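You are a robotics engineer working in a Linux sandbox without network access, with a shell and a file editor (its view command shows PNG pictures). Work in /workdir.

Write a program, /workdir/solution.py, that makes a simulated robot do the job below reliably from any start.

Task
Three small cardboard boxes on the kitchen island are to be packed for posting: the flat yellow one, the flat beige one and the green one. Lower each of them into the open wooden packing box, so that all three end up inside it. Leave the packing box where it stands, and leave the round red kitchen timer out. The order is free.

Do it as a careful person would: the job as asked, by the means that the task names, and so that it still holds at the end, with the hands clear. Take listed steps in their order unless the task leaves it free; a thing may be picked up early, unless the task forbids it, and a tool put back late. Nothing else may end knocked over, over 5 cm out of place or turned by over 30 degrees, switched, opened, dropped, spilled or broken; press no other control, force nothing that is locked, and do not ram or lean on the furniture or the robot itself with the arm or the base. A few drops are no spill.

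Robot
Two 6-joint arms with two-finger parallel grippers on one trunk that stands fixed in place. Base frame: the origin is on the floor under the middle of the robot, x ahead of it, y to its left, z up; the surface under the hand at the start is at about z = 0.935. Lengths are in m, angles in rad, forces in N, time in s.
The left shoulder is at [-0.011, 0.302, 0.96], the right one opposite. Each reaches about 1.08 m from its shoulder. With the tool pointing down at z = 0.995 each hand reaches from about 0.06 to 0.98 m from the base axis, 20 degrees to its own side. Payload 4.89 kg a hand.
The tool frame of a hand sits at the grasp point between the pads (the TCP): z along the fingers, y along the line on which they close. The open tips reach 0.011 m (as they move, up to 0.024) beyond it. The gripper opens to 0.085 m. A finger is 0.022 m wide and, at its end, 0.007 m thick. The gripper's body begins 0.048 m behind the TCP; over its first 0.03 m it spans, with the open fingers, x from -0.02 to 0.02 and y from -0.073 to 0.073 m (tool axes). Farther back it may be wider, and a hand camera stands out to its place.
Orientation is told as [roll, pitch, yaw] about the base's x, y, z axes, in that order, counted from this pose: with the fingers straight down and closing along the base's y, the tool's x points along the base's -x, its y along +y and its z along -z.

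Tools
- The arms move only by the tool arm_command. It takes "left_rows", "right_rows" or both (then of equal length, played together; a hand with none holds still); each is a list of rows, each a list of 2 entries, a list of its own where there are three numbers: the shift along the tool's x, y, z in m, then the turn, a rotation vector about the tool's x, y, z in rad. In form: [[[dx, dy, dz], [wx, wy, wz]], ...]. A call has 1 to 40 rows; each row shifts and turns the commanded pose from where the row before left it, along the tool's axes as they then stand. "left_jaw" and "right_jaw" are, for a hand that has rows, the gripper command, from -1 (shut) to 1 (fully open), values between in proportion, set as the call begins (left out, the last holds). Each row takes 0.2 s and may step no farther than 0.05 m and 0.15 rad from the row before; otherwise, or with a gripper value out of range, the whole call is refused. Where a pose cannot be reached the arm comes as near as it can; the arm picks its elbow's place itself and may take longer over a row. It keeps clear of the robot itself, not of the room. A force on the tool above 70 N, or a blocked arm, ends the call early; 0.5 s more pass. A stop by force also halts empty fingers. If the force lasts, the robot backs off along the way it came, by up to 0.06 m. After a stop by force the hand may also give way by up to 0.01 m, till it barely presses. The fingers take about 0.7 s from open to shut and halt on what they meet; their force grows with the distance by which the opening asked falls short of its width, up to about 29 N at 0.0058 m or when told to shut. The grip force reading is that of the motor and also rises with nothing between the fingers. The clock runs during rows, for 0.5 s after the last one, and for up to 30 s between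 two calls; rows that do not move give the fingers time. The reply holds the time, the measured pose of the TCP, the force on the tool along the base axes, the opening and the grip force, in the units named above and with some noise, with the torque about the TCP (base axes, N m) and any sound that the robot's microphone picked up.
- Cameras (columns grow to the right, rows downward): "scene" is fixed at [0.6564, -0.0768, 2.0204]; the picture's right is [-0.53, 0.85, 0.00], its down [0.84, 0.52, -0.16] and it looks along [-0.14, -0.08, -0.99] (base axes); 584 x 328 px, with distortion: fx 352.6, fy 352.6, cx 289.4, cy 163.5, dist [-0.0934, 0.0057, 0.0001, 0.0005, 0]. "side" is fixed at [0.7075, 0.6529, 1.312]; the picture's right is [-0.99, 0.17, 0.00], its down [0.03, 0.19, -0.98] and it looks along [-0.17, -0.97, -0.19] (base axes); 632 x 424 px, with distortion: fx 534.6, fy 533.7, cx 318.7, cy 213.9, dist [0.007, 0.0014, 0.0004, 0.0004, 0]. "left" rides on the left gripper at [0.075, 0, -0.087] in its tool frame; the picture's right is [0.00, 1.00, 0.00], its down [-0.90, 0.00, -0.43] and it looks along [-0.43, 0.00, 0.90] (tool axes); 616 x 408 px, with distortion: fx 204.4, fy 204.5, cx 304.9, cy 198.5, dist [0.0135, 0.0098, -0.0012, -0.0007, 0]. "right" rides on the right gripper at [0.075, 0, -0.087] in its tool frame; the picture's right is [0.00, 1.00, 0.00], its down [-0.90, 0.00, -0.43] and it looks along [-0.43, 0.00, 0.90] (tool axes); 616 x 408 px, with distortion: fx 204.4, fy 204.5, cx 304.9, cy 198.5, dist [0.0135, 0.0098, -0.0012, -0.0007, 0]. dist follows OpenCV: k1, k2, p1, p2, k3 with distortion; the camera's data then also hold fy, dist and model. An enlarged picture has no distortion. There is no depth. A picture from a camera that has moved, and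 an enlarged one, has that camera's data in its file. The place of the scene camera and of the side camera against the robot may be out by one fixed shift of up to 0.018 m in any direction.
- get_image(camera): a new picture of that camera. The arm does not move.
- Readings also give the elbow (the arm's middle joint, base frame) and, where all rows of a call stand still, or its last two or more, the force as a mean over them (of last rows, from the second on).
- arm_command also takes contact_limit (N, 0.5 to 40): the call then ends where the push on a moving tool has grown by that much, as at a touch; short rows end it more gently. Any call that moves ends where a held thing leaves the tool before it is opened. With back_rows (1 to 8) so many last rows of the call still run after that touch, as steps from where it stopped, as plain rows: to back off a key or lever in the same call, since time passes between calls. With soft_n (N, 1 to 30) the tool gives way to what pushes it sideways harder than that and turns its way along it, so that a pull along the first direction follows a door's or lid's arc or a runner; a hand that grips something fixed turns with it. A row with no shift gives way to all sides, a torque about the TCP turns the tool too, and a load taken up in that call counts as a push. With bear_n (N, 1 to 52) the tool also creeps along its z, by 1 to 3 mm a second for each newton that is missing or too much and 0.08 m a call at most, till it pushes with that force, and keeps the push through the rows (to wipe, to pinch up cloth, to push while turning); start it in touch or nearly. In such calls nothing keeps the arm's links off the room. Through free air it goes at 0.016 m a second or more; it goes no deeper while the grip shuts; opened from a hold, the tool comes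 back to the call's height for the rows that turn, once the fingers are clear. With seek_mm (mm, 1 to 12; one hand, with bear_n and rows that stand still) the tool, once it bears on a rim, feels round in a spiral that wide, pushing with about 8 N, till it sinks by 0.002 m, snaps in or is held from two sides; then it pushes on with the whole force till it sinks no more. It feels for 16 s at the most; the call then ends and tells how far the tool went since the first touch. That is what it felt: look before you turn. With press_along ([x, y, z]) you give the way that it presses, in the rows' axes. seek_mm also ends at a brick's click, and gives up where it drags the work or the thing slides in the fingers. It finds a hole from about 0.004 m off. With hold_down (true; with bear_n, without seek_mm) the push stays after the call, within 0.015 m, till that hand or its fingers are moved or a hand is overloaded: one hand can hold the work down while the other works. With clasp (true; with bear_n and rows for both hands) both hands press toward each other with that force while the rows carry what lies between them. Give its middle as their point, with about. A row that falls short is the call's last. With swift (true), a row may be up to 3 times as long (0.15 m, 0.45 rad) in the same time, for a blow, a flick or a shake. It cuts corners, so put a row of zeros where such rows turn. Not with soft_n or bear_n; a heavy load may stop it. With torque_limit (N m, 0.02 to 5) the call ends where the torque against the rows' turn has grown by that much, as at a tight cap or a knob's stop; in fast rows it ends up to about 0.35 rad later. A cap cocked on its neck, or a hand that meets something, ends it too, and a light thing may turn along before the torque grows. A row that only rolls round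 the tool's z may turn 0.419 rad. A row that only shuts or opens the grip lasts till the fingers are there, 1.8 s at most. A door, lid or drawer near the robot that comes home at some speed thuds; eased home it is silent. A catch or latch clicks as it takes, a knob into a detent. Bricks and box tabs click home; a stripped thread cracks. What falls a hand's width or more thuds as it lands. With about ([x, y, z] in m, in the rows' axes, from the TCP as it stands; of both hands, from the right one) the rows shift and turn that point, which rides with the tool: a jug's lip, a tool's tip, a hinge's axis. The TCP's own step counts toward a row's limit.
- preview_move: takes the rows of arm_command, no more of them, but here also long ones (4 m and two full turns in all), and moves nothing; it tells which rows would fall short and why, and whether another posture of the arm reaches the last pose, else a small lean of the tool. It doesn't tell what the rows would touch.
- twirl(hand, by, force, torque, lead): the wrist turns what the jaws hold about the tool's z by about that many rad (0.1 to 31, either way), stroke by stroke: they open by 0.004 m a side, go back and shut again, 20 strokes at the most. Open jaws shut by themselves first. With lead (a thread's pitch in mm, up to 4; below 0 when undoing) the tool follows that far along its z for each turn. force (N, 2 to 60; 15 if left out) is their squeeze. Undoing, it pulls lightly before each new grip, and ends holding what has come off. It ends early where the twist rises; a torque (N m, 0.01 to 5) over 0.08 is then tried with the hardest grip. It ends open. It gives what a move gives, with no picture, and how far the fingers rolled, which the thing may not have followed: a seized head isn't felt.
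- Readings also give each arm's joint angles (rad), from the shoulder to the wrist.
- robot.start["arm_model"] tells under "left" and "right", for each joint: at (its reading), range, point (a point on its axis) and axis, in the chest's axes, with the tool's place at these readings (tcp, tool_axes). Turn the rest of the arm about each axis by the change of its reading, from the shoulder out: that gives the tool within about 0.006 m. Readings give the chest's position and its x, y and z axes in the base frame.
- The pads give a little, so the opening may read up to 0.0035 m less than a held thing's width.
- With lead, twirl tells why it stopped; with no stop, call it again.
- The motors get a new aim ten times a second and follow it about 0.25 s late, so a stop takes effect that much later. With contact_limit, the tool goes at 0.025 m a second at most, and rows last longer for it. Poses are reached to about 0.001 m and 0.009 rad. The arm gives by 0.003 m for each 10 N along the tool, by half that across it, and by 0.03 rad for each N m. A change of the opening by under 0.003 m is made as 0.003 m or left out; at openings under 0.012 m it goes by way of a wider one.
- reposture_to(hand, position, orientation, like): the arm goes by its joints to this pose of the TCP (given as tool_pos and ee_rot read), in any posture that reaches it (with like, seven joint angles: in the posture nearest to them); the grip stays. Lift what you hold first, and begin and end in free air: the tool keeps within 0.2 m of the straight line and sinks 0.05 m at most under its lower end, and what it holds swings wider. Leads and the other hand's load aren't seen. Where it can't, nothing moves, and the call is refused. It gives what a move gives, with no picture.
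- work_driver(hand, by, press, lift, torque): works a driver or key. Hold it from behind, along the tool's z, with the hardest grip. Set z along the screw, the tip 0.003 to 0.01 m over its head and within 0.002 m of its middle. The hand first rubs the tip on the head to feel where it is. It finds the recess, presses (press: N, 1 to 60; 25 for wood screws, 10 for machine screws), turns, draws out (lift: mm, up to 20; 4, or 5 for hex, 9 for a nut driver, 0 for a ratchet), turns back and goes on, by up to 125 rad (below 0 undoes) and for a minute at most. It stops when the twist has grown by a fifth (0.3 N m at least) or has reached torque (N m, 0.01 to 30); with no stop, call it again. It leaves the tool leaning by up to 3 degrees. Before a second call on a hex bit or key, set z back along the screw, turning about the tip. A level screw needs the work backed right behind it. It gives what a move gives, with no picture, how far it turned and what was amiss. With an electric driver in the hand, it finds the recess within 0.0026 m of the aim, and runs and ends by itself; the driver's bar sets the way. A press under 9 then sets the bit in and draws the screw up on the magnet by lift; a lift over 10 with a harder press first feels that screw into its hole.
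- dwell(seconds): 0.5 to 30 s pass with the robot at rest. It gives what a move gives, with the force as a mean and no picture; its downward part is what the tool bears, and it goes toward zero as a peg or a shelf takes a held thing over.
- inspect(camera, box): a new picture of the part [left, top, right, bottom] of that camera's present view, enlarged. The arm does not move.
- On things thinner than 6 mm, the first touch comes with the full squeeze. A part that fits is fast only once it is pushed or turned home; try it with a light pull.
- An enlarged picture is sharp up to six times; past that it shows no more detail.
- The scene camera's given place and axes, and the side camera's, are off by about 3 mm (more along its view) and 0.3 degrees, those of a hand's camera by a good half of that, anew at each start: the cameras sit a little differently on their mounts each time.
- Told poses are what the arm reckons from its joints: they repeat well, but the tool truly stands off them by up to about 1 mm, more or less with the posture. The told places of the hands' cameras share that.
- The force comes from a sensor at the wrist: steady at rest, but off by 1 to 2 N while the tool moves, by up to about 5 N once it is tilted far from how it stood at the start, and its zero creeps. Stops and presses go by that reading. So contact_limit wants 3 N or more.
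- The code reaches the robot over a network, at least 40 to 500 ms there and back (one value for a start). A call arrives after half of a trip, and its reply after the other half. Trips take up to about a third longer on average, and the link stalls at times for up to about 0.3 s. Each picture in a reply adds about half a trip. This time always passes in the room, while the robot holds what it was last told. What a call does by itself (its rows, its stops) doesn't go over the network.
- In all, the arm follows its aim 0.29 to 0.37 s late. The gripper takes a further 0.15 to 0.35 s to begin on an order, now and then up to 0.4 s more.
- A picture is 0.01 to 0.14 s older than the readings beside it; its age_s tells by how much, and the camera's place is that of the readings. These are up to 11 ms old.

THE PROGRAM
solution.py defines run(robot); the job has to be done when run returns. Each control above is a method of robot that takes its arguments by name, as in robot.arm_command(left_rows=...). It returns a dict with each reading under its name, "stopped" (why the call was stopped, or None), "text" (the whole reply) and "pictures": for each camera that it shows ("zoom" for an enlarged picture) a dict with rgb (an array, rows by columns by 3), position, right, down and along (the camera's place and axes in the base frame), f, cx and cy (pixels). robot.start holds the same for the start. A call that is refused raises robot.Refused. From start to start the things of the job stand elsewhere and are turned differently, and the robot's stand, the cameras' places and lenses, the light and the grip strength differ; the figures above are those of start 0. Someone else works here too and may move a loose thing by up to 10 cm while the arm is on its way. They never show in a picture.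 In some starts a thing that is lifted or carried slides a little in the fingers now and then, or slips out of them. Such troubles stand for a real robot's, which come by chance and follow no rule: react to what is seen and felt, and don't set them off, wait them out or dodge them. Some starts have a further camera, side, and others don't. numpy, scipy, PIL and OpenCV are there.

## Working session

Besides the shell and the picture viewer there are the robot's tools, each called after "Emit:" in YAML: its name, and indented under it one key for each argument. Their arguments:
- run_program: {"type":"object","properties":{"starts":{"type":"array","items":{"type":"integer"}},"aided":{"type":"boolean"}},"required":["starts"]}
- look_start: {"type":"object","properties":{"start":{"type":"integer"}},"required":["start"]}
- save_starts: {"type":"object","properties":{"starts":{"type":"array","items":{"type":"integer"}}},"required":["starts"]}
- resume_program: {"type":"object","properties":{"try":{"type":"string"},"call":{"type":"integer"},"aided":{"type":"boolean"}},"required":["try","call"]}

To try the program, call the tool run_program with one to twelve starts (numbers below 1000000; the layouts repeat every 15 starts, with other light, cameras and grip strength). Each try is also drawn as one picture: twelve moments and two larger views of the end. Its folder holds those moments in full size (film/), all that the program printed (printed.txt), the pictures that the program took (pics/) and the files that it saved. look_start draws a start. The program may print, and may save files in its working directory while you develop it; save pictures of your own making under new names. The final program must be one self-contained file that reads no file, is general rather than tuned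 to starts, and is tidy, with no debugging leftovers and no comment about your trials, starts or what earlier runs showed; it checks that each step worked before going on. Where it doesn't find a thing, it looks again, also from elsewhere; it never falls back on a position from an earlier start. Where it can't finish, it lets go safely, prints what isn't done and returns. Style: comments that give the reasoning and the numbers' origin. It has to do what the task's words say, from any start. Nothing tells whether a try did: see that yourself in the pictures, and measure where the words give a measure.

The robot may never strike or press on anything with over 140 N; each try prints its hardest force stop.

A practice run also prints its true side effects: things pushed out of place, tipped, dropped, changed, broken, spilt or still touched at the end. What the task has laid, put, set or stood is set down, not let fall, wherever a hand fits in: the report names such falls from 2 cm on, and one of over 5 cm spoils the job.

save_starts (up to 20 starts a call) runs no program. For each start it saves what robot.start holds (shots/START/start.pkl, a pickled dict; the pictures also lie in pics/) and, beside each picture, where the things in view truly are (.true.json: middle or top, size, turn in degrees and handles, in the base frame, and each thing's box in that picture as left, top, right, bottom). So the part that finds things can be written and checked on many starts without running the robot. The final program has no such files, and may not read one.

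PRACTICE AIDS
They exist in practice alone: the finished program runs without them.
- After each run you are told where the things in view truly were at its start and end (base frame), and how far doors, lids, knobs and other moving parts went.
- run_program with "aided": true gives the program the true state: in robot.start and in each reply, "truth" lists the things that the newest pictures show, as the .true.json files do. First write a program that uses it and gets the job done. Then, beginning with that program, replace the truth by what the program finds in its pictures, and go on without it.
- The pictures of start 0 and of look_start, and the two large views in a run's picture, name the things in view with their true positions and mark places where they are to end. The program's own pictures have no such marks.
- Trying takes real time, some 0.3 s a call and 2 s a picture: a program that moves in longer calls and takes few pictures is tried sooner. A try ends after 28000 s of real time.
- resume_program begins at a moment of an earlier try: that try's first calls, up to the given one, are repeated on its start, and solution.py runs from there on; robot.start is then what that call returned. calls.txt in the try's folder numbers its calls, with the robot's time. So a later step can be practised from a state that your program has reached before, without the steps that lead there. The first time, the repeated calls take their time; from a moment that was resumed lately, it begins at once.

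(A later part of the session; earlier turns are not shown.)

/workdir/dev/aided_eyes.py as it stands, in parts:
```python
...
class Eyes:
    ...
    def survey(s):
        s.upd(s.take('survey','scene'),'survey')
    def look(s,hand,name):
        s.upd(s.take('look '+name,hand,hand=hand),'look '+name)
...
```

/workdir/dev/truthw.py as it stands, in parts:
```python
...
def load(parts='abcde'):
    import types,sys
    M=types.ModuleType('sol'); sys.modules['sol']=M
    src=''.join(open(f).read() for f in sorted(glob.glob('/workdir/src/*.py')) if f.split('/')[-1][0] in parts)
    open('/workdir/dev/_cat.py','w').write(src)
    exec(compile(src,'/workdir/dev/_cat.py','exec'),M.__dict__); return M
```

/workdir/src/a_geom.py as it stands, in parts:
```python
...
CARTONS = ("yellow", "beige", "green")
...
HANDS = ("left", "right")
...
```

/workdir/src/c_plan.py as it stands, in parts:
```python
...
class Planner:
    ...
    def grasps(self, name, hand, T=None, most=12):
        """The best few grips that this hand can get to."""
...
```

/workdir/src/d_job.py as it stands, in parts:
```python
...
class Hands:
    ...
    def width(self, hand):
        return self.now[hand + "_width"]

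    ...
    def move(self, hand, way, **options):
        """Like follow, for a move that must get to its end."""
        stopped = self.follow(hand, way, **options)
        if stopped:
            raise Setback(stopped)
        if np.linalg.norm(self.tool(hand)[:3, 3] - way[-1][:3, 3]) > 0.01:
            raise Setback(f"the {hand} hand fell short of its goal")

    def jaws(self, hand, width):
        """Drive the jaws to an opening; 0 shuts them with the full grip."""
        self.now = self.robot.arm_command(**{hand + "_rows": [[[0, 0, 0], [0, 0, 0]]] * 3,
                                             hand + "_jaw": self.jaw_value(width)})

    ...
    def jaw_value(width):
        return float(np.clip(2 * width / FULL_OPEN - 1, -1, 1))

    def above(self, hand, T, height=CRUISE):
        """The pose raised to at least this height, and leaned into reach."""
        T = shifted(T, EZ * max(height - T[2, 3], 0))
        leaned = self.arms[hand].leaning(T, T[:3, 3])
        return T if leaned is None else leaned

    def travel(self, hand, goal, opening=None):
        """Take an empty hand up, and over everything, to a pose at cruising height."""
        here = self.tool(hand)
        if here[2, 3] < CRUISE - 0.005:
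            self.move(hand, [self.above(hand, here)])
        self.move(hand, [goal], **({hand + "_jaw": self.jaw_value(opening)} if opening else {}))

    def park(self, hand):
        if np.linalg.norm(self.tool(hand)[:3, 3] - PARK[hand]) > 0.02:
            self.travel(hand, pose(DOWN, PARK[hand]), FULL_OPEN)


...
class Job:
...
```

Emit:
run_program:
  starts: [0,2,7,11]
  aided: true

```text
start 0: the program ran to its end; ended at 136 s after 89 calls; force stops 0; side effects: none; picture: runs/004_start0/film.png
truly, at the start (base frame, m): seed box middle [0.59, -0.257, 0.946], turned -122.0 degrees; comb box middle [0.876, -0.198, 0.985], turned 0.0 degrees; seed box middle [0.687, -0.435, 0.946], turned -72.0 degrees; stock cube box middle [0.52, -0.025, 0.971], turned -134.0 degrees
truly, at the end (base frame, m): seed box middle [0.876, -0.198, 0.956], turned 0.0 degrees; comb box middle [0.876, -0.198, 0.985], turned 0.0 degrees; seed box middle [0.876, -0.198, 0.978], turned 0.0 degrees; stock cube box middle [0.822, -0.199, 0.981], turned -90.0 degrees
truly, parts that move: dial turns from 0 (shut) to 355 (open) degrees: 0 at the start, 0 to 0 on the way, 0 at the end; island upper left drawer slides from 0 (shut) to 440 (open) mm: 0 at the start, 0 to 0 on the way, 0 at the end; island upper right drawer slides from 0 (shut) to 440 (open) mm: 0 at the start, 0 to 0 on the way, 0 at the end
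in hand [-0.0007  0.0006  0.0128] planned [0.    0.    0.012] w 0.0564
   truth 69.0 held yellow yellow [0.876, -0.198, 1.067] 0.0 2 [0.06, 0.084, 0.022] [1.055, 1.079]
      in hand [-0.0008 -0.0005  0.0121] planned [-0.0007  0.      0.0128] w 0.0552
down stopped in row 8 (right hand): the force on the tool changed by as much as was asked; the commanded pose now lies on the row's line, as far along as the tool got [-0.0006 -0.0004  0.0004]
   truth 75.6 held yellow yellow [0.875, -0.198, 0.956] 0.0 0 [0.06, 0.084, 0.022] [0.945, 0.967]
      in hand [-0.0004 -0.0004  0.0125] planned [-0.0008  0.      0.0121] w 0.0552
gripped beige 0.058 28.4
      in hand [-0.0005  0.      0.0127] planned [0.    0.    0.012] w 0.058
   truth 90.4 held beige beige [0.687, -0.435, 0.98] -72.0 0 [0.06, 0.084, 0.022] [0.969, 0.991]
      in hand [-0.0002  0.0001  0.0121] planned [0.    0.    0.012] w 0.058
   truth 94.7 held beige beige [0.874, -0.197, 1.068] 0.0 2 [0.06, 0.084, 0.022] [1.055, 1.081]
      in hand [-0.0004 -0.0003  0.0122] planned [-0.0002  0.      0.0121] w 0.058
down stopped in row 8 (right hand): the force on the tool changed by as much as was asked; the commanded pose now lies on the row's line, as far along as the tool got [-0.0004 -0.0001  0.0004]
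   truth 100.5 held beige beige [0.876, -0.198, 0.978] 0.0 0 [0.06, 0.084, 0.022] [0.967, 0.989]
      in hand [-0.0003  0.0003  0.0126] planned [-0.0004  0.      0.0122] w 0.058
   truth 104.5 look beige yellow [0.876, -0.198, 0.956] 0.0 0 [0.06, 0.084, 0.022] [0.945, 0.967]
gripped green 0.0232 29.1
      in hand [-0.0003 -0.      0.0402] planned [-0.      0.      0.0401] w 0.0232
   truth 116.2 held green green [0.519, -0.025, 1.006] -134.0 0 [0.088, 0.024, 0.072] [0.969, 1.042]
      in hand [-0.0005 -0.0008  0.0399] planned [-0.      0.      0.0401] w 0.0232
   truth 120.4 held green green [0.824, -0.197, 1.083] -90.0 0 [0.088, 0.024, 0.072] [1.047, 1.119]
      in hand [-0.0007  0.0002  0.0473] planned [-0.0005  0.      0.0399] w 0.0232
   truth 120.4 look crate green [0.823, -0.197, 1.083] -90.0 0 [0.088, 0.024, 0.072] [1.047, 1.119]
down stopped in row 8 (right hand): the force on the tool changed by as much as was asked; the commanded pose now lies on the row's line, as far along as the tool got [ 0.0002 -0.0007  0.0003]
   truth 127.2 held green green [0.822, -0.199, 0.981] -90.0 0 [0.088, 0.024, 0.072] [0.945, 1.017]
      in hand [-0.0009 -0.0004  0.0476] planned [-0.0007  0.      0.0473] w 0.0232

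start 2: the program ran to its end; ended at 128 s after 86 calls; force stops 0; side effects: beet seed box on the floor; beet seed box broken; beet seed box was dropped, not set down; picture: runs/004_start2/film.png
truly, at the start (base frame, m): seed box middle [0.405, -0.134, 0.946], turned 67.0 degrees; comb box middle [0.456, 0.001, 0.985], turned -171.0 degrees; seed box middle [0.6, -0.337, 0.946], turned -128.0 degrees; stock cube box middle [0.46, 0.394, 0.971], turned -140.0 degrees; dial middle [0.695, 0.25, 0.983], turned to 0.0 degrees (shut 0.0, open 355.0); kitchen timer middle [0.695, 0.25, 0.952], turned -90.0 degrees
truly, at the end (base frame, m): seed box middle [0.131, -0.288, 0.011], turned 77.0 degrees; comb box middle [0.456, 0.001, 0.985], turned -171.0 degrees; seed box middle [0.6, -0.337, 0.946], turned -128.0 degrees; stock cube box middle [0.46, 0.394, 0.971], turned -140.0 degrees; pastry board middle [0.625, -0.735, 0.949], turned -90.0 degrees
truly, parts that move: dial turns from 0 (shut) to 355 (open) degrees: 0 at the start, 0 to 0 on the way, 0 at the end; island upper left drawer slides from 0 (shut) to 440 (open) mm: 0 at the start, 0 to 0 on the way, 0 at the end; island upper right drawer slides from 0 (shut) to 440 (open) mm: 0 at the start, 0 to 0 on the way, 0 at the end
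   truth 6.4 survey yellow [0.405, -0.134, 0.946] 67.0 0 [0.06, 0.084, 0.022] [0.935, 0.957]
   truth 6.4 survey beige [0.6, -0.337, 0.946] -128.0 0 [0.06, 0.084, 0.022] [0.935, 0.957]
   truth 6.4 survey crate [0.456, 0.001, 0.985] -171.0 0 [0.2, 0.12, 0.1] [0.935, 1.035]
   truth 6.4 survey green [0.46, 0.394, 0.971] -140.0 0 [0.088, 0.024, 0.072] [0.935, 1.007]
gripped yellow 0.0539 30.3
SETBACK missed
   truth 23.4 survey yellow [0.4, -0.195, 0.946] 84.0 0 [0.06, 0.084, 0.022] [0.935, 0.957]
gripped yellow 0.0519 31.8
SETBACK missed
   truth 37.3 survey yellow [0.395, -0.234, 0.946] 83.0 0 [0.06, 0.084, 0.022] [0.935, 0.957]
gripped yellow 0.0513 33.4
SETBACK missed
   truth 51.5 survey yellow [0.387, -0.282, 0.946] 84.0 0 [0.06, 0.084, 0.022] [0.935, 0.957]
gripped yellow 0.0508 33.7
SETBACK missed
   truth 64.9 survey yellow [0.384, -0.319, 0.946] 77.0 0 [0.06, 0.084, 0.022] [0.935, 0.957]
gripped yellow 0.0508 34.4
SETBACK missed
   truth 78.2 survey yellow [0.375, -0.381, 0.946] 76.0 0 [0.06, 0.084, 0.022] [0.935, 0.957]
gripped yellow 0.0504 34.0
SETBACK missed
   truth 90.6 survey yellow [0.37, -0.413, 0.946] 78.0 0 [0.06, 0.084, 0.022] [0.935, 0.957]
gripped yellow 0.0504 34.1
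SETBACK missed
   truth 102.5 survey yellow [0.369, -0.406, 0.946] -93.0 180 [0.06, 0.084, 0.022] [0.935, 0.957]
gripped yellow 0.0504 34.7
SETBACK missed
   truth 114.6 survey yellow [0.365, -0.403, 0.946] 88.0 0 [0.06, 0.084, 0.022] [0.935, 0.957]
gripped yellow 0.0504 34.2
SETBACK missed
   truth 126.9 survey yellow [0.131, -0.288, 0.011] 77.0 180 [0.06, 0.084, 0.022] [0.0, 0.022]
SETBACK no way to move the yellow carton

start 7: the program ran to its end; ended at 146 s after 86 calls; force stops 0; side effects: beet seed box on the floor; beet seed box broken; beet seed box was dropped, not set down; picture: runs/004_start7/film.png
truly, at the start (base frame, m): seed box middle [0.626, -0.144, 0.946], turned -140.0 degrees; comb box middle [0.818, -0.154, 0.985], turned -15.0 degrees; seed box middle [0.992, -0.274, 0.946], turned -147.0 degrees; stock cube box middle [0.713, 0.341, 0.971], turned -63.0 degrees
truly, at the end (base frame, m): seed box middle [-0.039, -0.275, 0.042], turned 34.0 degrees; comb box middle [0.818, -0.154, 0.985], turned -15.0 degrees; seed box middle [0.992, -0.274, 0.946], turned -147.0 degrees; stock cube box middle [0.713, 0.341, 0.971], turned -63.0 degrees
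truly, parts that move: dial turns from 0 (shut) to 355 (open) degrees: 0 at the start, 0 to 0 on the way, 0 at the end; island upper left drawer slides from 0 (shut) to 440 (open) mm: 0 at the start, 0 to 0 on the way, 0 at the end; island upper right drawer slides from 0 (shut) to 440 (open) mm: 0 at the start, 0 to 0 on the way, 0 at the end
   truth 6.6 survey yellow [0.626, -0.144, 0.946] -140.0 0 [0.06, 0.084, 0.022] [0.935, 0.957]
   truth 6.6 survey beige [0.992, -0.274, 0.946] -147.0 0 [0.06, 0.084, 0.022] [0.935, 0.957]
   truth 6.6 survey crate [0.818, -0.154, 0.985] -15.0 0 [0.2, 0.12, 0.1] [0.935, 1.035]
   truth 6.6 survey green [0.713, 0.341, 0.971] -63.0 0 [0.088, 0.024, 0.072] [0.935, 1.007]
   truth 11.7 look yellow timer [0.88, 0.134, 0.952] -90.0 0 [0.062, 0.062, 0.034] [0.935, 0.969]
gripped yellow 0.0512 25.4
SETBACK missed
   truth 23.3 survey yellow [0.611, -0.166, 0.946] -150.0 0 [0.06, 0.084, 0.022] [0.935, 0.957]
gripped yellow 0.0488 27.4
SETBACK missed
   truth 39.6 survey yellow [0.583, -0.213, 0.946] -163.0 0 [0.06, 0.084, 0.022] [0.935, 0.957]
gripped yellow 0.048 29.0
SETBACK missed
   truth 55.6 survey yellow [0.558, -0.254, 0.946] -171.0 0 [0.06, 0.084, 0.022] [0.935, 0.957]
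gripped yellow 0.0472 30.0
SETBACK missed
   truth 71.3 survey yellow [0.536, -0.291, 0.946] 179.0 0 [0.06, 0.084, 0.022] [0.935, 0.957]
gripped yellow 0.0472 29.9
SETBACK missed
   truth 86.6 survey yellow [0.506, -0.336, 0.946] 170.0 0 [0.06, 0.084, 0.022] [0.935, 0.957]
gripped yellow 0.0464 28.7
SETBACK missed
   truth 101.4 survey yellow [0.485, -0.364, 0.946] 171.0 0 [0.06, 0.084, 0.022] [0.935, 0.957]
gripped yellow 0.046 29.5
SETBACK missed
   truth 116.0 survey yellow [0.489, -0.382, 0.946] 169.0 0 [0.06, 0.084, 0.022] [0.935, 0.957]
gripped yellow 0.046 30.0
SETBACK missed
   truth 131.0 survey yellow [0.463, -0.422, 0.946] 152.0 0 [0.06, 0.084, 0.022] [0.935, 0.957]
gripped yellow 0.046 30.9
SETBACK missed
   truth 144.6 survey yellow [-0.039, -0.275, 0.042] 34.0 90 [0.06, 0.084, 0.022] [0.0, 0.084]
SETBACK no way to move the yellow carton

start 11: the program ran to its end; ended at 93 s after 62 calls; force stops 0; side effects: beet seed box on the floor; beet seed box broken; beet seed box was dropped, not set down; picture: runs/004_start11/film.png
truly, at the start (base frame, m): seed box middle [0.474, 0.153, 0.946], turned 148.0 degrees; comb box middle [0.866, 0.077, 0.985], turned -8.0 degrees; seed box middle [0.975, -0.063, 0.946], turned 149.0 degrees; stock cube box middle [0.559, 0.395, 0.971], turned 64.0 degrees
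truly, at the end (base frame, m): seed box middle [-0.085, 0.604, 0.024], turned 57.0 degrees; comb box middle [0.866, 0.077, 0.985], turned -8.0 degrees; seed box middle [0.975, -0.063, 0.946], turned 149.0 degrees; stock cube box middle [0.559, 0.395, 0.971], turned 64.0 degrees
truly, parts that move: island upper left drawer slides from 0 (shut) to 440 (open) mm: 0 at the start, 0 to 0 on the way, 0 at the end; dial turns from 0 (shut) to 355 (open) degrees: 0 at the start, 0 to 0 on the way, 0 at the end
   truth 5.9 survey yellow [0.474, 0.153, 0.946] 148.0 0 [0.06, 0.084, 0.022] [0.935, 0.957]
   truth 5.9 survey beige [0.975, -0.063, 0.946] 149.0 0 [0.06, 0.084, 0.022] [0.935, 0.957]
   truth 5.9 survey crate [0.866, 0.077, 0.985] -8.0 0 [0.2, 0.12, 0.1] [0.935, 1.035]
   truth 5.9 survey green [0.559, 0.395, 0.971] 64.0 0 [0.088, 0.024, 0.072] [0.935, 1.007]
gripped yellow 0.0496 38.1
SETBACK missed
   truth 20.9 survey yellow [0.458, 0.22, 0.946] 144.0 0 [0.06, 0.084, 0.022] [0.935, 0.957]
   truth 26.4 look yellow timer [0.83, 0.434, 0.952] -90.0 0 [0.062, 0.062, 0.034] [0.935, 0.969]
gripped yellow 0.0484 37.6
SETBACK missed
   truth 35.6 survey yellow [0.438, 0.284, 0.946] 137.0 0 [0.06, 0.084, 0.022] [0.935, 0.957]
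gripped yellow 0.0468 39.8
SETBACK missed
   truth 49.3 survey yellow [0.426, 0.316, 0.946] 129.0 0 [0.06, 0.084, 0.022] [0.935, 0.957]
gripped yellow 0.0465 40.5
SETBACK missed
   truth 62.6 survey yellow [0.417, 0.353, 0.946] 124.0 0 [0.06, 0.084, 0.022] [0.935, 0.957]
gripped yellow 0.0459 41.9
SETBACK missed
   truth 75.7 survey yellow [0.408, 0.387, 0.946] 120.0 0 [0.06, 0.084, 0.022] [0.935, 0.957]
gripped yellow 0.0456 42.0
SETBACK missed
   truth 88.7 survey yellow [-0.085, 0.604, 0.024] 57.0 90 [0.06, 0.084, 0.022] [-0.006, 0.054]
SETBACK no way to move the yellow carton
SETBACK no way to move the yellow carton
SETBACK no way to move the yellow carton
SETBACK no way to move the yellow carton
```

```bash
cd /workdir; cut -c1-200 runs/004_start0/printed.txt | head -32; cat > dev/sheet.py <<'E'
import sys,pickle,numpy as np,cv2
def sheet(ims,out='/workdir/dev/m.png',cols=3,size=(616,408)):
    ims=[cv2.resize(i,size,interpolation=cv2.INTER_AREA) for i in ims]
    while len(ims)%cols: ims.append(np.zeros_like(ims[0]))
    cv2.imwrite(out,np.vstack([np.hstack(ims[r:r+cols]) for r in range(0,len(ims),cols)]))
if __name__=='__main__':
    ims=[]
    for a in sys.argv[1:]:
        run,idx=a.split(':'); L=pickle.load(open(f'/workdir/runs/{run}/log.pkl','rb'))
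        for i in idx.split(','):
            e=L[int(i)]; im=e['pic']['rgb'][...,::-1].copy(); cv2.putText(im,f"{run} {i} {e['tag']}",(5,18),0,0.55,(0,255,255),2); ims.append(im)
    sheet(ims)
E
python3 -c "
import pickle
for r in ['004_start0','004_start7']: print([(i,e['tag']) for i,e in enumerate(pickle.load(open(f'runs/{r}/log.pkl','rb')))])"
```

```text
   truth 6.0 survey yellow [0.59, -0.257, 0.946] -122.0 0 [0.06, 0.084, 0.022] [0.935, 0.957]
   truth 6.0 survey beige [0.687, -0.435, 0.946] -72.0 0 [0.06, 0.084, 0.022] [0.935, 0.957]
   truth 6.0 survey crate [0.876, -0.198, 0.985] 0.0 0 [0.2, 0.12, 0.1] [0.935, 1.035]
   truth 6.0 survey green [0.52, -0.025, 0.971] -134.0 0 [0.088, 0.024, 0.072] [0.935, 1.007]
   truth 11.8 look yellow timer [0.78, 0.006, 0.952] -90.0 0 [0.062, 0.062, 0.034] [0.935, 0.969]
gripped yellow 0.0569 26.4
      in hand [-0.0006  0.0001  0.0132] planned [0.    0.    0.012] w 0.0569
   truth 19.0 held yellow yellow [0.589, -0.257, 0.979] -122.0 0 [0.06, 0.084, 0.022] [0.968, 0.99]
      in hand [-0.0003  0.0003  0.0131] planned [0.    0.    0.012] w 0.0569
SETBACK stopped in row 11 (right hand): the held thing left the tool; the commanded pose is now the measured one
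   truth 27.0 survey yellow [0.73, -0.225, 0.946] -154.0 0 [0.06, 0.084, 0.022] [0.935, 0.957]
gripped yellow 0.0576 28.4
   truth 38.1 held yellow yellow [0.73, -0.226, 0.946] -154.0 0 [0.06, 0.084, 0.022] [0.935, 0.957]
      in hand [0.0131 0.0014 0.0383] planned [0.0122 0.     0.0376] w 0.0576
   truth 39.3 held yellow yellow [0.731, -0.226, 0.98] -154.0 0 [0.06, 0.084, 0.022] [0.969, 0.991]
      in hand [0.0132 0.0013 0.0382] planned [0.0122 0.     0.0376] w 0.0576
   truth 42.1 held yellow yellow [0.673, -0.226, 0.976] -154.0 10 [0.06, 0.084, 0.022] [0.96, 0.992]
      in hand [0.0132 0.0012 0.0384] planned [0.0132 0.     0.0382] w 0.0576
down stopped in row 8 (right hand): the force on the tool changed by as much as was asked; the commanded pose now lies on the row's line, as far along as the tool got [ 0.0005 -0.0007  0.0049]
   truth 45.3 held yellow yellow [0.675, -0.226, 0.951] -154.0 10 [0.06, 0.084, 0.022] [0.935, 0.966]
      in hand [0.0133 0.0009 0.0382] planned [0.0132 0.     0.0384] w 0.0576
   truth 49.8 look yellow yellow [0.674, -0.226, 0.946] -155.0 0 [0.06, 0.084, 0.022] [0.935, 0.957]
gripped yellow 0.0556 27.7
      in hand [-0.0001 -0.0002  0.0125] planned [0.    0.    0.012] w 0.0556
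   truth 60.1 held yellow yellow [0.673, -0.226, 0.98] -155.0 0 [0.06, 0.084, 0.022] [0.969, 0.991]
      in hand [-0.0007  0.0006  0.0128] planned [0.    0.    0.012] w 0.0564
   truth 69.0 held yellow yellow [0.876, -0.198, 1.067] 0.0 2 [0.06, 0.084, 0.022] [1.055, 1.079]
      in hand [-0.0008 -0.0005  0.0121] planned [-0.0007  0.      0.0128] w 0.0552
down stopped in row 8 (right hand): the force on the tool changed by as much as was asked; the commanded pose now lies on the row's line, as far along as the tool got [-0.0006 -0.0004  0.0004]
   truth 75.6 held yellow yellow [0.875, -0.198, 0.956] 0.0 0 [0.06, 0.084, 0.022] [0.945, 0.967]
      in hand [-0.0004 -0.0004  0.0125] planned [-0.0008  0.      0.0121] w 0.0552
gripped beige 0.058 28.4
[(0, 'survey'), (1, 'look yellow'), (2, 'look yellow'), (3, 'held yellow'), (4, 'held yellow'), (5, 'survey'), (6, 'look yellow'), (7, 'look yellow'), (8, 'held yellow'), (9, 'held yellow'), (10, 'held yellow'), (11, 'held yellow'), (12, 'look yellow'), (13, 'look yellow'), (14, 'look yellow'), (15, 'held yellow'), (16, 'held yellow'), (17, 'held yellow'), (18, 'look crate'), (19, 'held yellow'), (20, 'look yellow'), (21, 'look beige'), (22, 'look beige'), (23, 'held beige'), (24, 'held beige'), (25, 'held beige'), (26, 'look crate'), (27, 'held beige'), (28, 'look beige'), (29, 'look green'), (30, 'look green'), (31, 'held green'), (32, 'held green'), (33, 'held green'), (34, 'look crate'), (35, 'held green'), (36, 'look green'), (37, 'survey')]
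[(0, 'survey'), (1, 'look yellow'), (2, 'look yellow'), (3, 'survey'), (4, 'look yellow'), (5, 'look yellow'), (6, 'survey'), (7, 'look yellow'), (8, 'look yellow'), (9, 'survey'), (10, 'look yellow'), (11, 'look yellow'), (12, 'survey'), (13, 'look yellow'), (14, 'look yellow'), (15, 'survey'), (16, 'look yellow'), (17, 'look yellow'), (18, 'survey'), (19, 'look yellow'), (20, 'look yellow'), (21, 'survey'), (22, 'look yellow'), (23, 'look yellow'), (24, 'survey'), (25, 'look yellow'), (26, 'look yellow'), (27, 'survey'), (28, 'survey'), (29, 'survey')]
```

```bash
cd /workdir; python3 dev/sheet.py 004_start7:2,26 004_start0:7,17,25,33,28,36,30
```

```text
(no output)
```

View /workdir/dev/m.png

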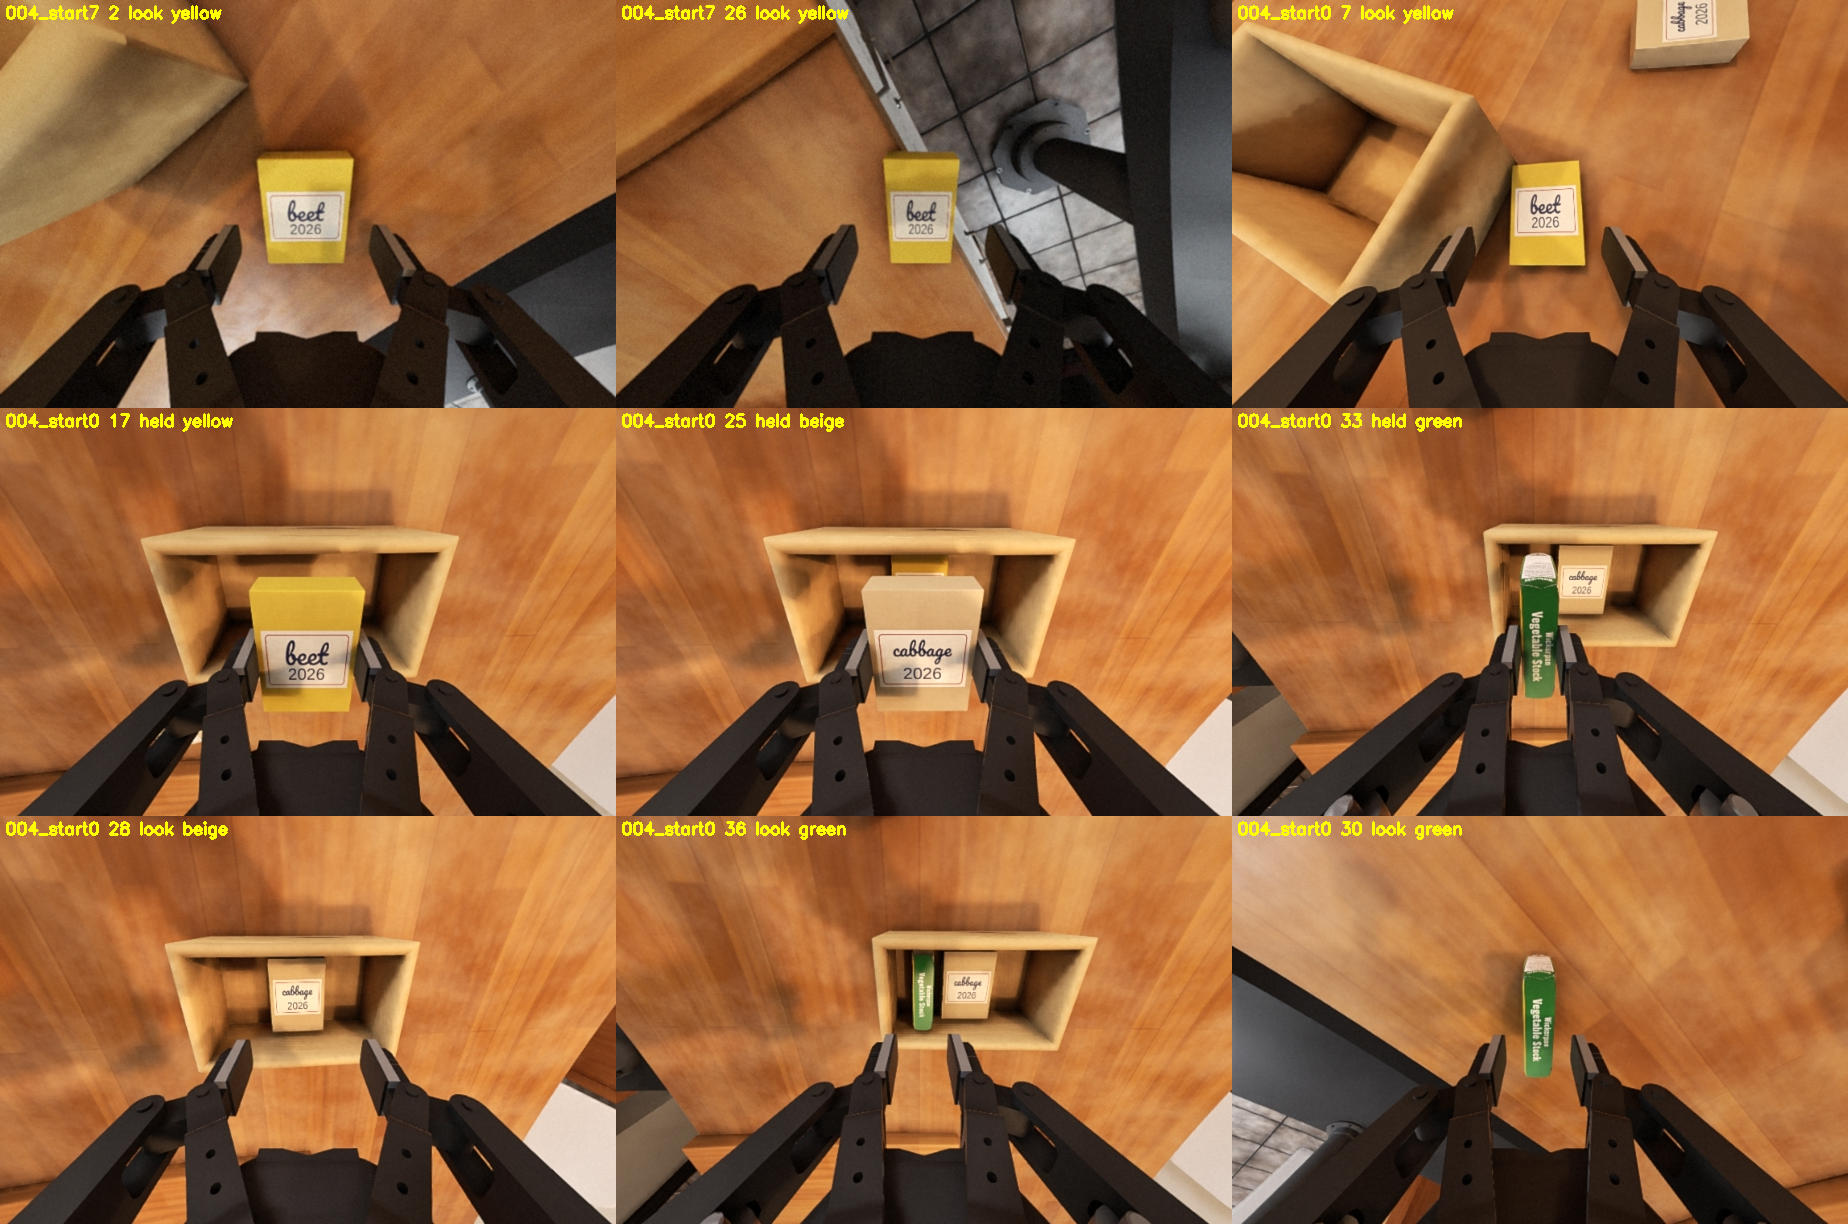

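```bash
cd /workdir; cat src/a_geom.py src/c_plan.py src/d_job.py dev/aided_eyes.py > solution.py; cat >> solution.py <<'E'
def run(robot):
    j=Job(robot); H=j.hands
    j.eyes.survey()
    for name in CARTONS:
        gs=[g for h in HANDS for g in j.planner.grasps(name,h,most=1) if g.square]
        if not gs: continue
        g=min(gs,key=lambda g:g.cost); h=g.hand
        H.park(HANDS[h=='left']); H.travel(h,H.above(h,g.way[0]),g.opening); H.move(h,g.way[:3]); j.eyes.look(h,name); H.move(h,g.way[2:],contact_limit=5)
        out=[]
        for d in (0.001,0.002,0.003,0.004,0.005,0.002):
            H.jaws(h,g.width-d); a=(H.width(h),H.now[h+'_finger_force'])
            H.now=robot.dwell(seconds=1.0)
            out.append((d,a,(H.width(h),H.now[h+'_finger_force'])))
            H.jaws(h,g.width+0.006)
        print(name,out)
        H.move(h,g.way[::-1])
E
```

```text
(no output)
```

Emit:
run_program:
  starts: [7,11,1,5]
  aided: true

```text
start 7: the program ran to its end; ended at 88 s after 50 calls; force stops 0; side effects: none; picture: runs/005_start7/film.png
truly, at the start (base frame, m): seed box middle [0.626, -0.144, 0.946], turned -140.0 degrees; comb box middle [0.818, -0.154, 0.985], turned -15.0 degrees; seed box middle [0.992, -0.274, 0.946], turned -147.0 degrees; stock cube box middle [0.713, 0.341, 0.971], turned -63.0 degrees
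truly, at the end (base frame, m): seed box middle [0.626, -0.144, 0.946], turned -140.0 degrees; comb box middle [0.818, -0.154, 0.985], turned -15.0 degrees; seed box middle [0.992, -0.274, 0.946], turned -147.0 degrees; stock cube box middle [0.713, 0.341, 0.971], turned -63.0 degrees; dial middle [0.88, 0.134, 0.983], turned to 0.0 degrees (shut 0.0, open 355.0); kitchen timer middle [0.88, 0.134, 0.952], turned -90.0 degrees
truly, parts that move: dial turns from 0 (shut) to 355 (open) degrees: 0 at the start, 0 to 0 on the way, 0 at the end; island upper left drawer slides from 0 (shut) to 440 (open) mm: 0 at the start, 0 to 0 on the way, 0 at the end
   truth 0.0 survey yellow [0.626, -0.144, 0.946] -140.0 0 [0.06, 0.084, 0.022] [0.935, 0.957]
   truth 0.0 survey beige [0.992, -0.274, 0.946] -147.0 0 [0.06, 0.084, 0.022] [0.935, 0.957]
   truth 0.0 survey crate [0.818, -0.154, 0.985] -15.0 0 [0.2, 0.12, 0.1] [0.935, 1.035]
   truth 0.0 survey green [0.713, 0.341, 0.971] -63.0 0 [0.088, 0.024, 0.072] [0.935, 1.007]
   truth 9.5 look yellow timer [0.88, 0.134, 0.952] -90.0 0 [0.062, 0.062, 0.034] [0.935, 0.969]
yellow [(0.001, (0.0601, 1.6), (0.0601, 1.3)), (0.002, (0.068, 0.0), (0.058, 0.1)), (0.003, (0.0572, 0.9), (0.0572, 0.7)), (0.004, (0.0572, 2.1), (0.0572, 1.7)), (0.005, (0.0568, 4.8), (0.0568, 4.5)), (0.002, (0.0584, 0.0), (0.0584, 0.0))]
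green [(0.001, (0.0241, 2.0), (0.0241, 2.0)), (0.002, (0.0237, 5.5), (0.0237, 5.3)), (0.003, (0.0237, 11.2), (0.0237, 10.4)), (0.004, (0.0237, 14.7), (0.0237, 14.0)), (0.005, (0.0231, 17.0), (0.0231, 17.3)), (0.002, (0.0237, 5.3), (0.0237, 5.5))]

start 11: the program ran to its end; ended at 134 s after 75 calls; force stops 0; side effects: none; picture: runs/005_start11/film.png
truly, at the start (base frame, m): seed box middle [0.474, 0.153, 0.946], turned 148.0 degrees; comb box middle [0.866, 0.077, 0.985], turned -8.0 degrees; seed box middle [0.975, -0.063, 0.946], turned 149.0 degrees; stock cube box middle [0.559, 0.395, 0.971], turned 64.0 degrees
truly, at the end (base frame, m): seed box middle [0.474, 0.153, 0.946], turned 148.0 degrees; comb box middle [0.866, 0.077, 0.985], turned -8.0 degrees; seed box middle [0.975, -0.063, 0.946], turned 149.0 degrees; stock cube box middle [0.559, 0.395, 0.971], turned 64.0 degrees; dial middle [0.83, 0.434, 0.983], turned to 0.0 degrees (shut 0.0, open 355.0); kitchen timer middle [0.83, 0.434, 0.952], turned -90.0 degrees
truly, parts that move: island upper left drawer slides from 0 (shut) to 440 (open) mm: 0 at the start, 0 to 0 on the way, 0 at the end; dial turns from 0 (shut) to 355 (open) degrees: 0 at the start, 0 to 0 on the way, 0 at the end
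   truth 0.0 survey yellow [0.474, 0.153, 0.946] 148.0 0 [0.06, 0.084, 0.022] [0.935, 0.957]
   truth 0.0 survey beige [0.975, -0.063, 0.946] 149.0 0 [0.06, 0.084, 0.022] [0.935, 0.957]
   truth 0.0 survey crate [0.866, 0.077, 0.985] -8.0 0 [0.2, 0.12, 0.1] [0.935, 1.035]
   truth 0.0 survey green [0.559, 0.395, 0.971] 64.0 0 [0.088, 0.024, 0.072] [0.935, 1.007]
yellow [(0.001, (0.0599, 1.0), (0.0599, 1.9)), (0.002, (0.0596, 6.0), (0.0596, 5.1)), (0.003, (0.0596, 7.3), (0.0596, 7.3)), (0.004, (0.0591, 10.8), (0.0591, 11.6)), (0.005, (0.0588, 15.9), (0.0588, 15.7)), (0.002, (0.0596, 4.9), (0.0596, 4.5))]
beige [(0.001, (0.0599, 2.1), (0.0599, 1.6)), (0.002, (0.0669, 1.4), (0.0585, 0.0)), (0.003, (0.0577, 0.0), (0.0577, 0.1)), (0.004, (0.0571, 1.2), (0.0571, 1.4)), (0.005, (0.0568, 6.2), (0.0568, 6.3)), (0.002, (0.0585, 0.0), (0.0585, 0.1))]
   truth 99.2 look green timer [0.83, 0.434, 0.952] -90.0 0 [0.062, 0.062, 0.034] [0.935, 0.969]
green [(0.001, (0.0241, 1.7), (0.0241, 1.9)), (0.002, (0.0235, 6.3), (0.0235, 6.7)), (0.003, (0.0235, 8.1), (0.0235, 8.4)), (0.004, (0.0232, 12.6), (0.0232, 12.1)), (0.005, (0.0232, 16.6), (0.0232, 16.4)), (0.002, (0.0235, 7.3), (0.0235, 6.9))]

start 1: the program ran to its end; ended at 140 s after 74 calls; force stops 0; side effects: none; picture: runs/005_start1/film.png
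truly, at the start (base frame, m): seed box middle [0.666, -0.064, 0.946], turned 154.0 degrees; comb box middle [0.549, 0.127, 0.985], turned -39.0 degrees; seed box middle [0.847, -0.252, 0.946], turned -35.0 degrees; stock cube box middle [0.498, 0.416, 0.971], turned -123.0 degrees
truly, at the end (base frame, m): seed box middle [0.665, -0.064, 0.946], turned 154.0 degrees; comb box middle [0.549, 0.127, 0.985], turned -39.0 degrees; seed box middle [0.846, -0.252, 0.946], turned -35.0 degrees; stock cube box middle [0.498, 0.416, 0.971], turned -123.0 degrees; dial middle [0.83, 0.313, 0.983], turned to 0.0 degrees (shut 0.0, open 355.0); kitchen timer middle [0.83, 0.313, 0.952], turned -90.0 degrees
truly, parts that move: dial turns from 0 (shut) to 355 (open) degrees: 0 at the start, 0 to 0 on the way, 0 at the end; island upper left drawer slides from 0 (shut) to 440 (open) mm: 0 at the start, 0 to 0 on the way, 0 at the end
   truth 0.0 survey yellow [0.666, -0.064, 0.946] 154.0 0 [0.06, 0.084, 0.022] [0.935, 0.957]
   truth 0.0 survey beige [0.847, -0.252, 0.946] -35.0 0 [0.06, 0.084, 0.022] [0.935, 0.957]
   truth 0.0 survey crate [0.549, 0.127, 0.985] -39.0 0 [0.2, 0.12, 0.1] [0.935, 1.035]
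   truth 0.0 survey green [0.498, 0.416, 0.971] -123.0 0 [0.088, 0.024, 0.072] [0.935, 1.007]
   truth 7.9 look yellow timer [0.83, 0.313, 0.952] -90.0 0 [0.062, 0.062, 0.034] [0.935, 0.969]
yellow [(0.001, (0.0601, 1.6), (0.0601, 2.3)), (0.002, (0.0596, 5.0), (0.0596, 5.5)), (0.003, (0.0596, 6.0), (0.0596, 7.0)), (0.004, (0.0592, 10.6), (0.0592, 10.3)), (0.005, (0.0592, 13.9), (0.0592, 13.5)), (0.002, (0.0596, 4.1), (0.0596, 3.9))]
   truth 54.2 look beige yellow [0.665, -0.064, 0.946] 154.0 0 [0.06, 0.084, 0.022] [0.935, 0.957]
beige [(0.001, (0.0601, 1.3), (0.0601, 1.2)), (0.002, (0.0596, 4.8), (0.0596, 5.3)), (0.003, (0.0596, 6.1), (0.0596, 6.6)), (0.004, (0.0592, 10.0), (0.0592, 9.4)), (0.005, (0.0587, 13.4), (0.0587, 13.0)), (0.002, (0.0596, 4.2), (0.0596, 3.6))]
   truth 102.9 look green beige [0.846, -0.252, 0.946] -35.0 0 [0.06, 0.084, 0.022] [0.935, 0.957]
green [(0.001, (0.024, 3.7), (0.024, 3.3)), (0.002, (0.0235, 5.8), (0.0235, 5.9)), (0.003, (0.0235, 10.2), (0.0235, 10.0)), (0.004, (0.0231, 13.3), (0.0231, 14.2)), (0.005, (0.0231, 17.7), (0.0231, 18.0)), (0.002, (0.0235, 6.4), (0.0235, 6.5))]

start 5: the program ran to its end; ended at 131 s after 74 calls; force stops 0; side effects: none; picture: runs/005_start5/film.png
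truly, at the start (base frame, m): seed box middle [0.426, -0.214, 0.946], turned -122.0 degrees; comb box middle [0.628, 0.097, 0.985], turned 61.0 degrees; seed box middle [0.738, -0.211, 0.946], turned 121.0 degrees; stock cube box middle [0.393, 0.393, 0.971], turned -35.0 degrees; dial middle [0.78, 0.341, 0.983], turned to 0.0 degrees (shut 0.0, open 355.0)
truly, at the end (base frame, m): seed box middle [0.426, -0.213, 0.946], turned -122.0 degrees; comb box middle [0.628, 0.097, 0.985], turned 61.0 degrees; seed box middle [0.738, -0.211, 0.946], turned 121.0 degrees; stock cube box middle [0.393, 0.393, 0.971], turned -35.0 degrees; dial middle [0.78, 0.341, 0.983], turned to 0.0 degrees (shut 0.0, open 355.0); kitchen timer middle [0.78, 0.341, 0.952], turned -90.0 degrees
truly, parts that move: dial turns from 0 (shut) to 355 (open) degrees: 0 at the start, 0 to 0 on the way, 0 at the end; island upper left drawer slides from 0 (shut) to 440 (open) mm: 0 at the start, 0 to 0 on the way, 0 at the end
   truth 0.0 survey yellow [0.426, -0.214, 0.946] -122.0 0 [0.06, 0.084, 0.022] [0.935, 0.957]
   truth 0.0 survey beige [0.738, -0.211, 0.946] 121.0 0 [0.06, 0.084, 0.022] [0.935, 0.957]
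   truth 0.0 survey crate [0.628, 0.097, 0.985] 61.0 0 [0.2, 0.12, 0.1] [0.935, 1.035]
   truth 0.0 survey green [0.393, 0.393, 0.971] -35.0 0 [0.088, 0.024, 0.072] [0.935, 1.007]
yellow [(0.001, (0.0602, 1.7), (0.0602, 1.7)), (0.002, (0.0595, 3.8), (0.0595, 3.4)), (0.003, (0.0595, 6.6), (0.0595, 6.7)), (0.004, (0.0592, 8.7), (0.0592, 8.4)), (0.005, (0.0592, 11.4), (0.0592, 11.1)), (0.002, (0.0595, 4.5), (0.0595, 4.9))]
   truth 52.3 look beige yellow [0.426, -0.213, 0.946] -122.0 0 [0.06, 0.084, 0.022] [0.935, 0.957]
beige [(0.001, (0.0602, 1.7), (0.0602, 0.7)), (0.002, (0.0595, 3.6), (0.0595, 3.9)), (0.003, (0.0592, 6.5), (0.0592, 6.3)), (0.004, (0.0592, 9.1), (0.0592, 8.7)), (0.005, (0.0592, 10.9), (0.0592, 11.3)), (0.002, (0.0595, 4.9), (0.0595, 4.5))]
   truth 97.3 look green timer [0.78, 0.341, 0.952] -90.0 0 [0.062, 0.062, 0.034] [0.935, 0.969]
green [(0.001, (0.024, 1.2), (0.024, 0.8)), (0.002, (0.0237, 4.2), (0.0237, 3.5)), (0.003, (0.0237, 6.6), (0.0237, 6.5)), (0.004, (0.023, 10.1), (0.023, 10.3)), (0.005, (0.023, 13.0), (0.023, 13.5)), (0.002, (0.0237, 3.5), (0.0237, 3.9))]
```

```bash
cd /workdir; sed -n 8,22p runs/005_start7/calls.txt | tr '\n' ';'; cat src/a_geom.py src/c_plan.py src/d_job.py dev/aided_eyes.py > solution.py; cat >> solution.py <<'E'
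def run(robot):
    j=Job(robot); H=j.hands
    j.eyes.survey()
    Z=[[0,0,0],[0,0,0]]
    def st(h): return (H.now['t'],H.width(h),H.now[h+'_finger_force'])
    def jaw(h,w,mode):
        rows={'still1':[Z],'still3':[Z]*3,'still8':[Z]*8,'mv':[[[0,0,0.0002],[0,0,0]],[[0,0,-0.0002],[0,0,0]]]}[mode]
        H.now=robot.arm_command(**{h+'_rows':rows,h+'_jaw':H.jaw_value(w)}); o=[st(h)]
        txt=[l for l in H.now['text'].split('\n') if not l.startswith(('left_','right_','t:','chest','left j','right j'))]
        for i in range(2):
            H.now=robot.dwell(seconds=0.5); o.append(st(h))
        print(mode,w,o,txt)
    name='yellow'
    g=min([g for h in HANDS for g in j.planner.grasps(name,h,most=1)],key=lambda g:g.cost); h=g.hand
    H.travel(h,H.above(h,g.way[0]),g.opening)
    for w in (0.059,0.066,0.058,0.078,0.057): jaw(h,w,'mv')
    H.jaws(h,0.078)
    H.move(h,g.way[:3]); H.move(h,g.way[2:],contact_limit=5)
    for mode in ('still3','still3','still1','still8','mv','mv'):
        jaw(h,0.057,mode); jaw(h,0.066,mode)
    jaw(h,0.0,'still3');jaw(h,0.07,'still3');jaw(h,0.0,'still3');jaw(h,0.07,'still3')
    H.move(h,g.way[::-1])
E
```

```text
8 15.1 s dwell;9 16.7 s arm_command;10 18.9 s arm_command;11 20.5 s dwell;12 22.2 s arm_command;13 23.8 s arm_command;14 25.4 s dwell;15 27.1 s arm_command;16 28.8 s arm_command;17 30.3 s dwell;18 32.0 s arm_command;19 33.6 s arm_command;20 35.2 s dwell;21 36.9 s arm_command;22 38.5 s arm_command;
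```

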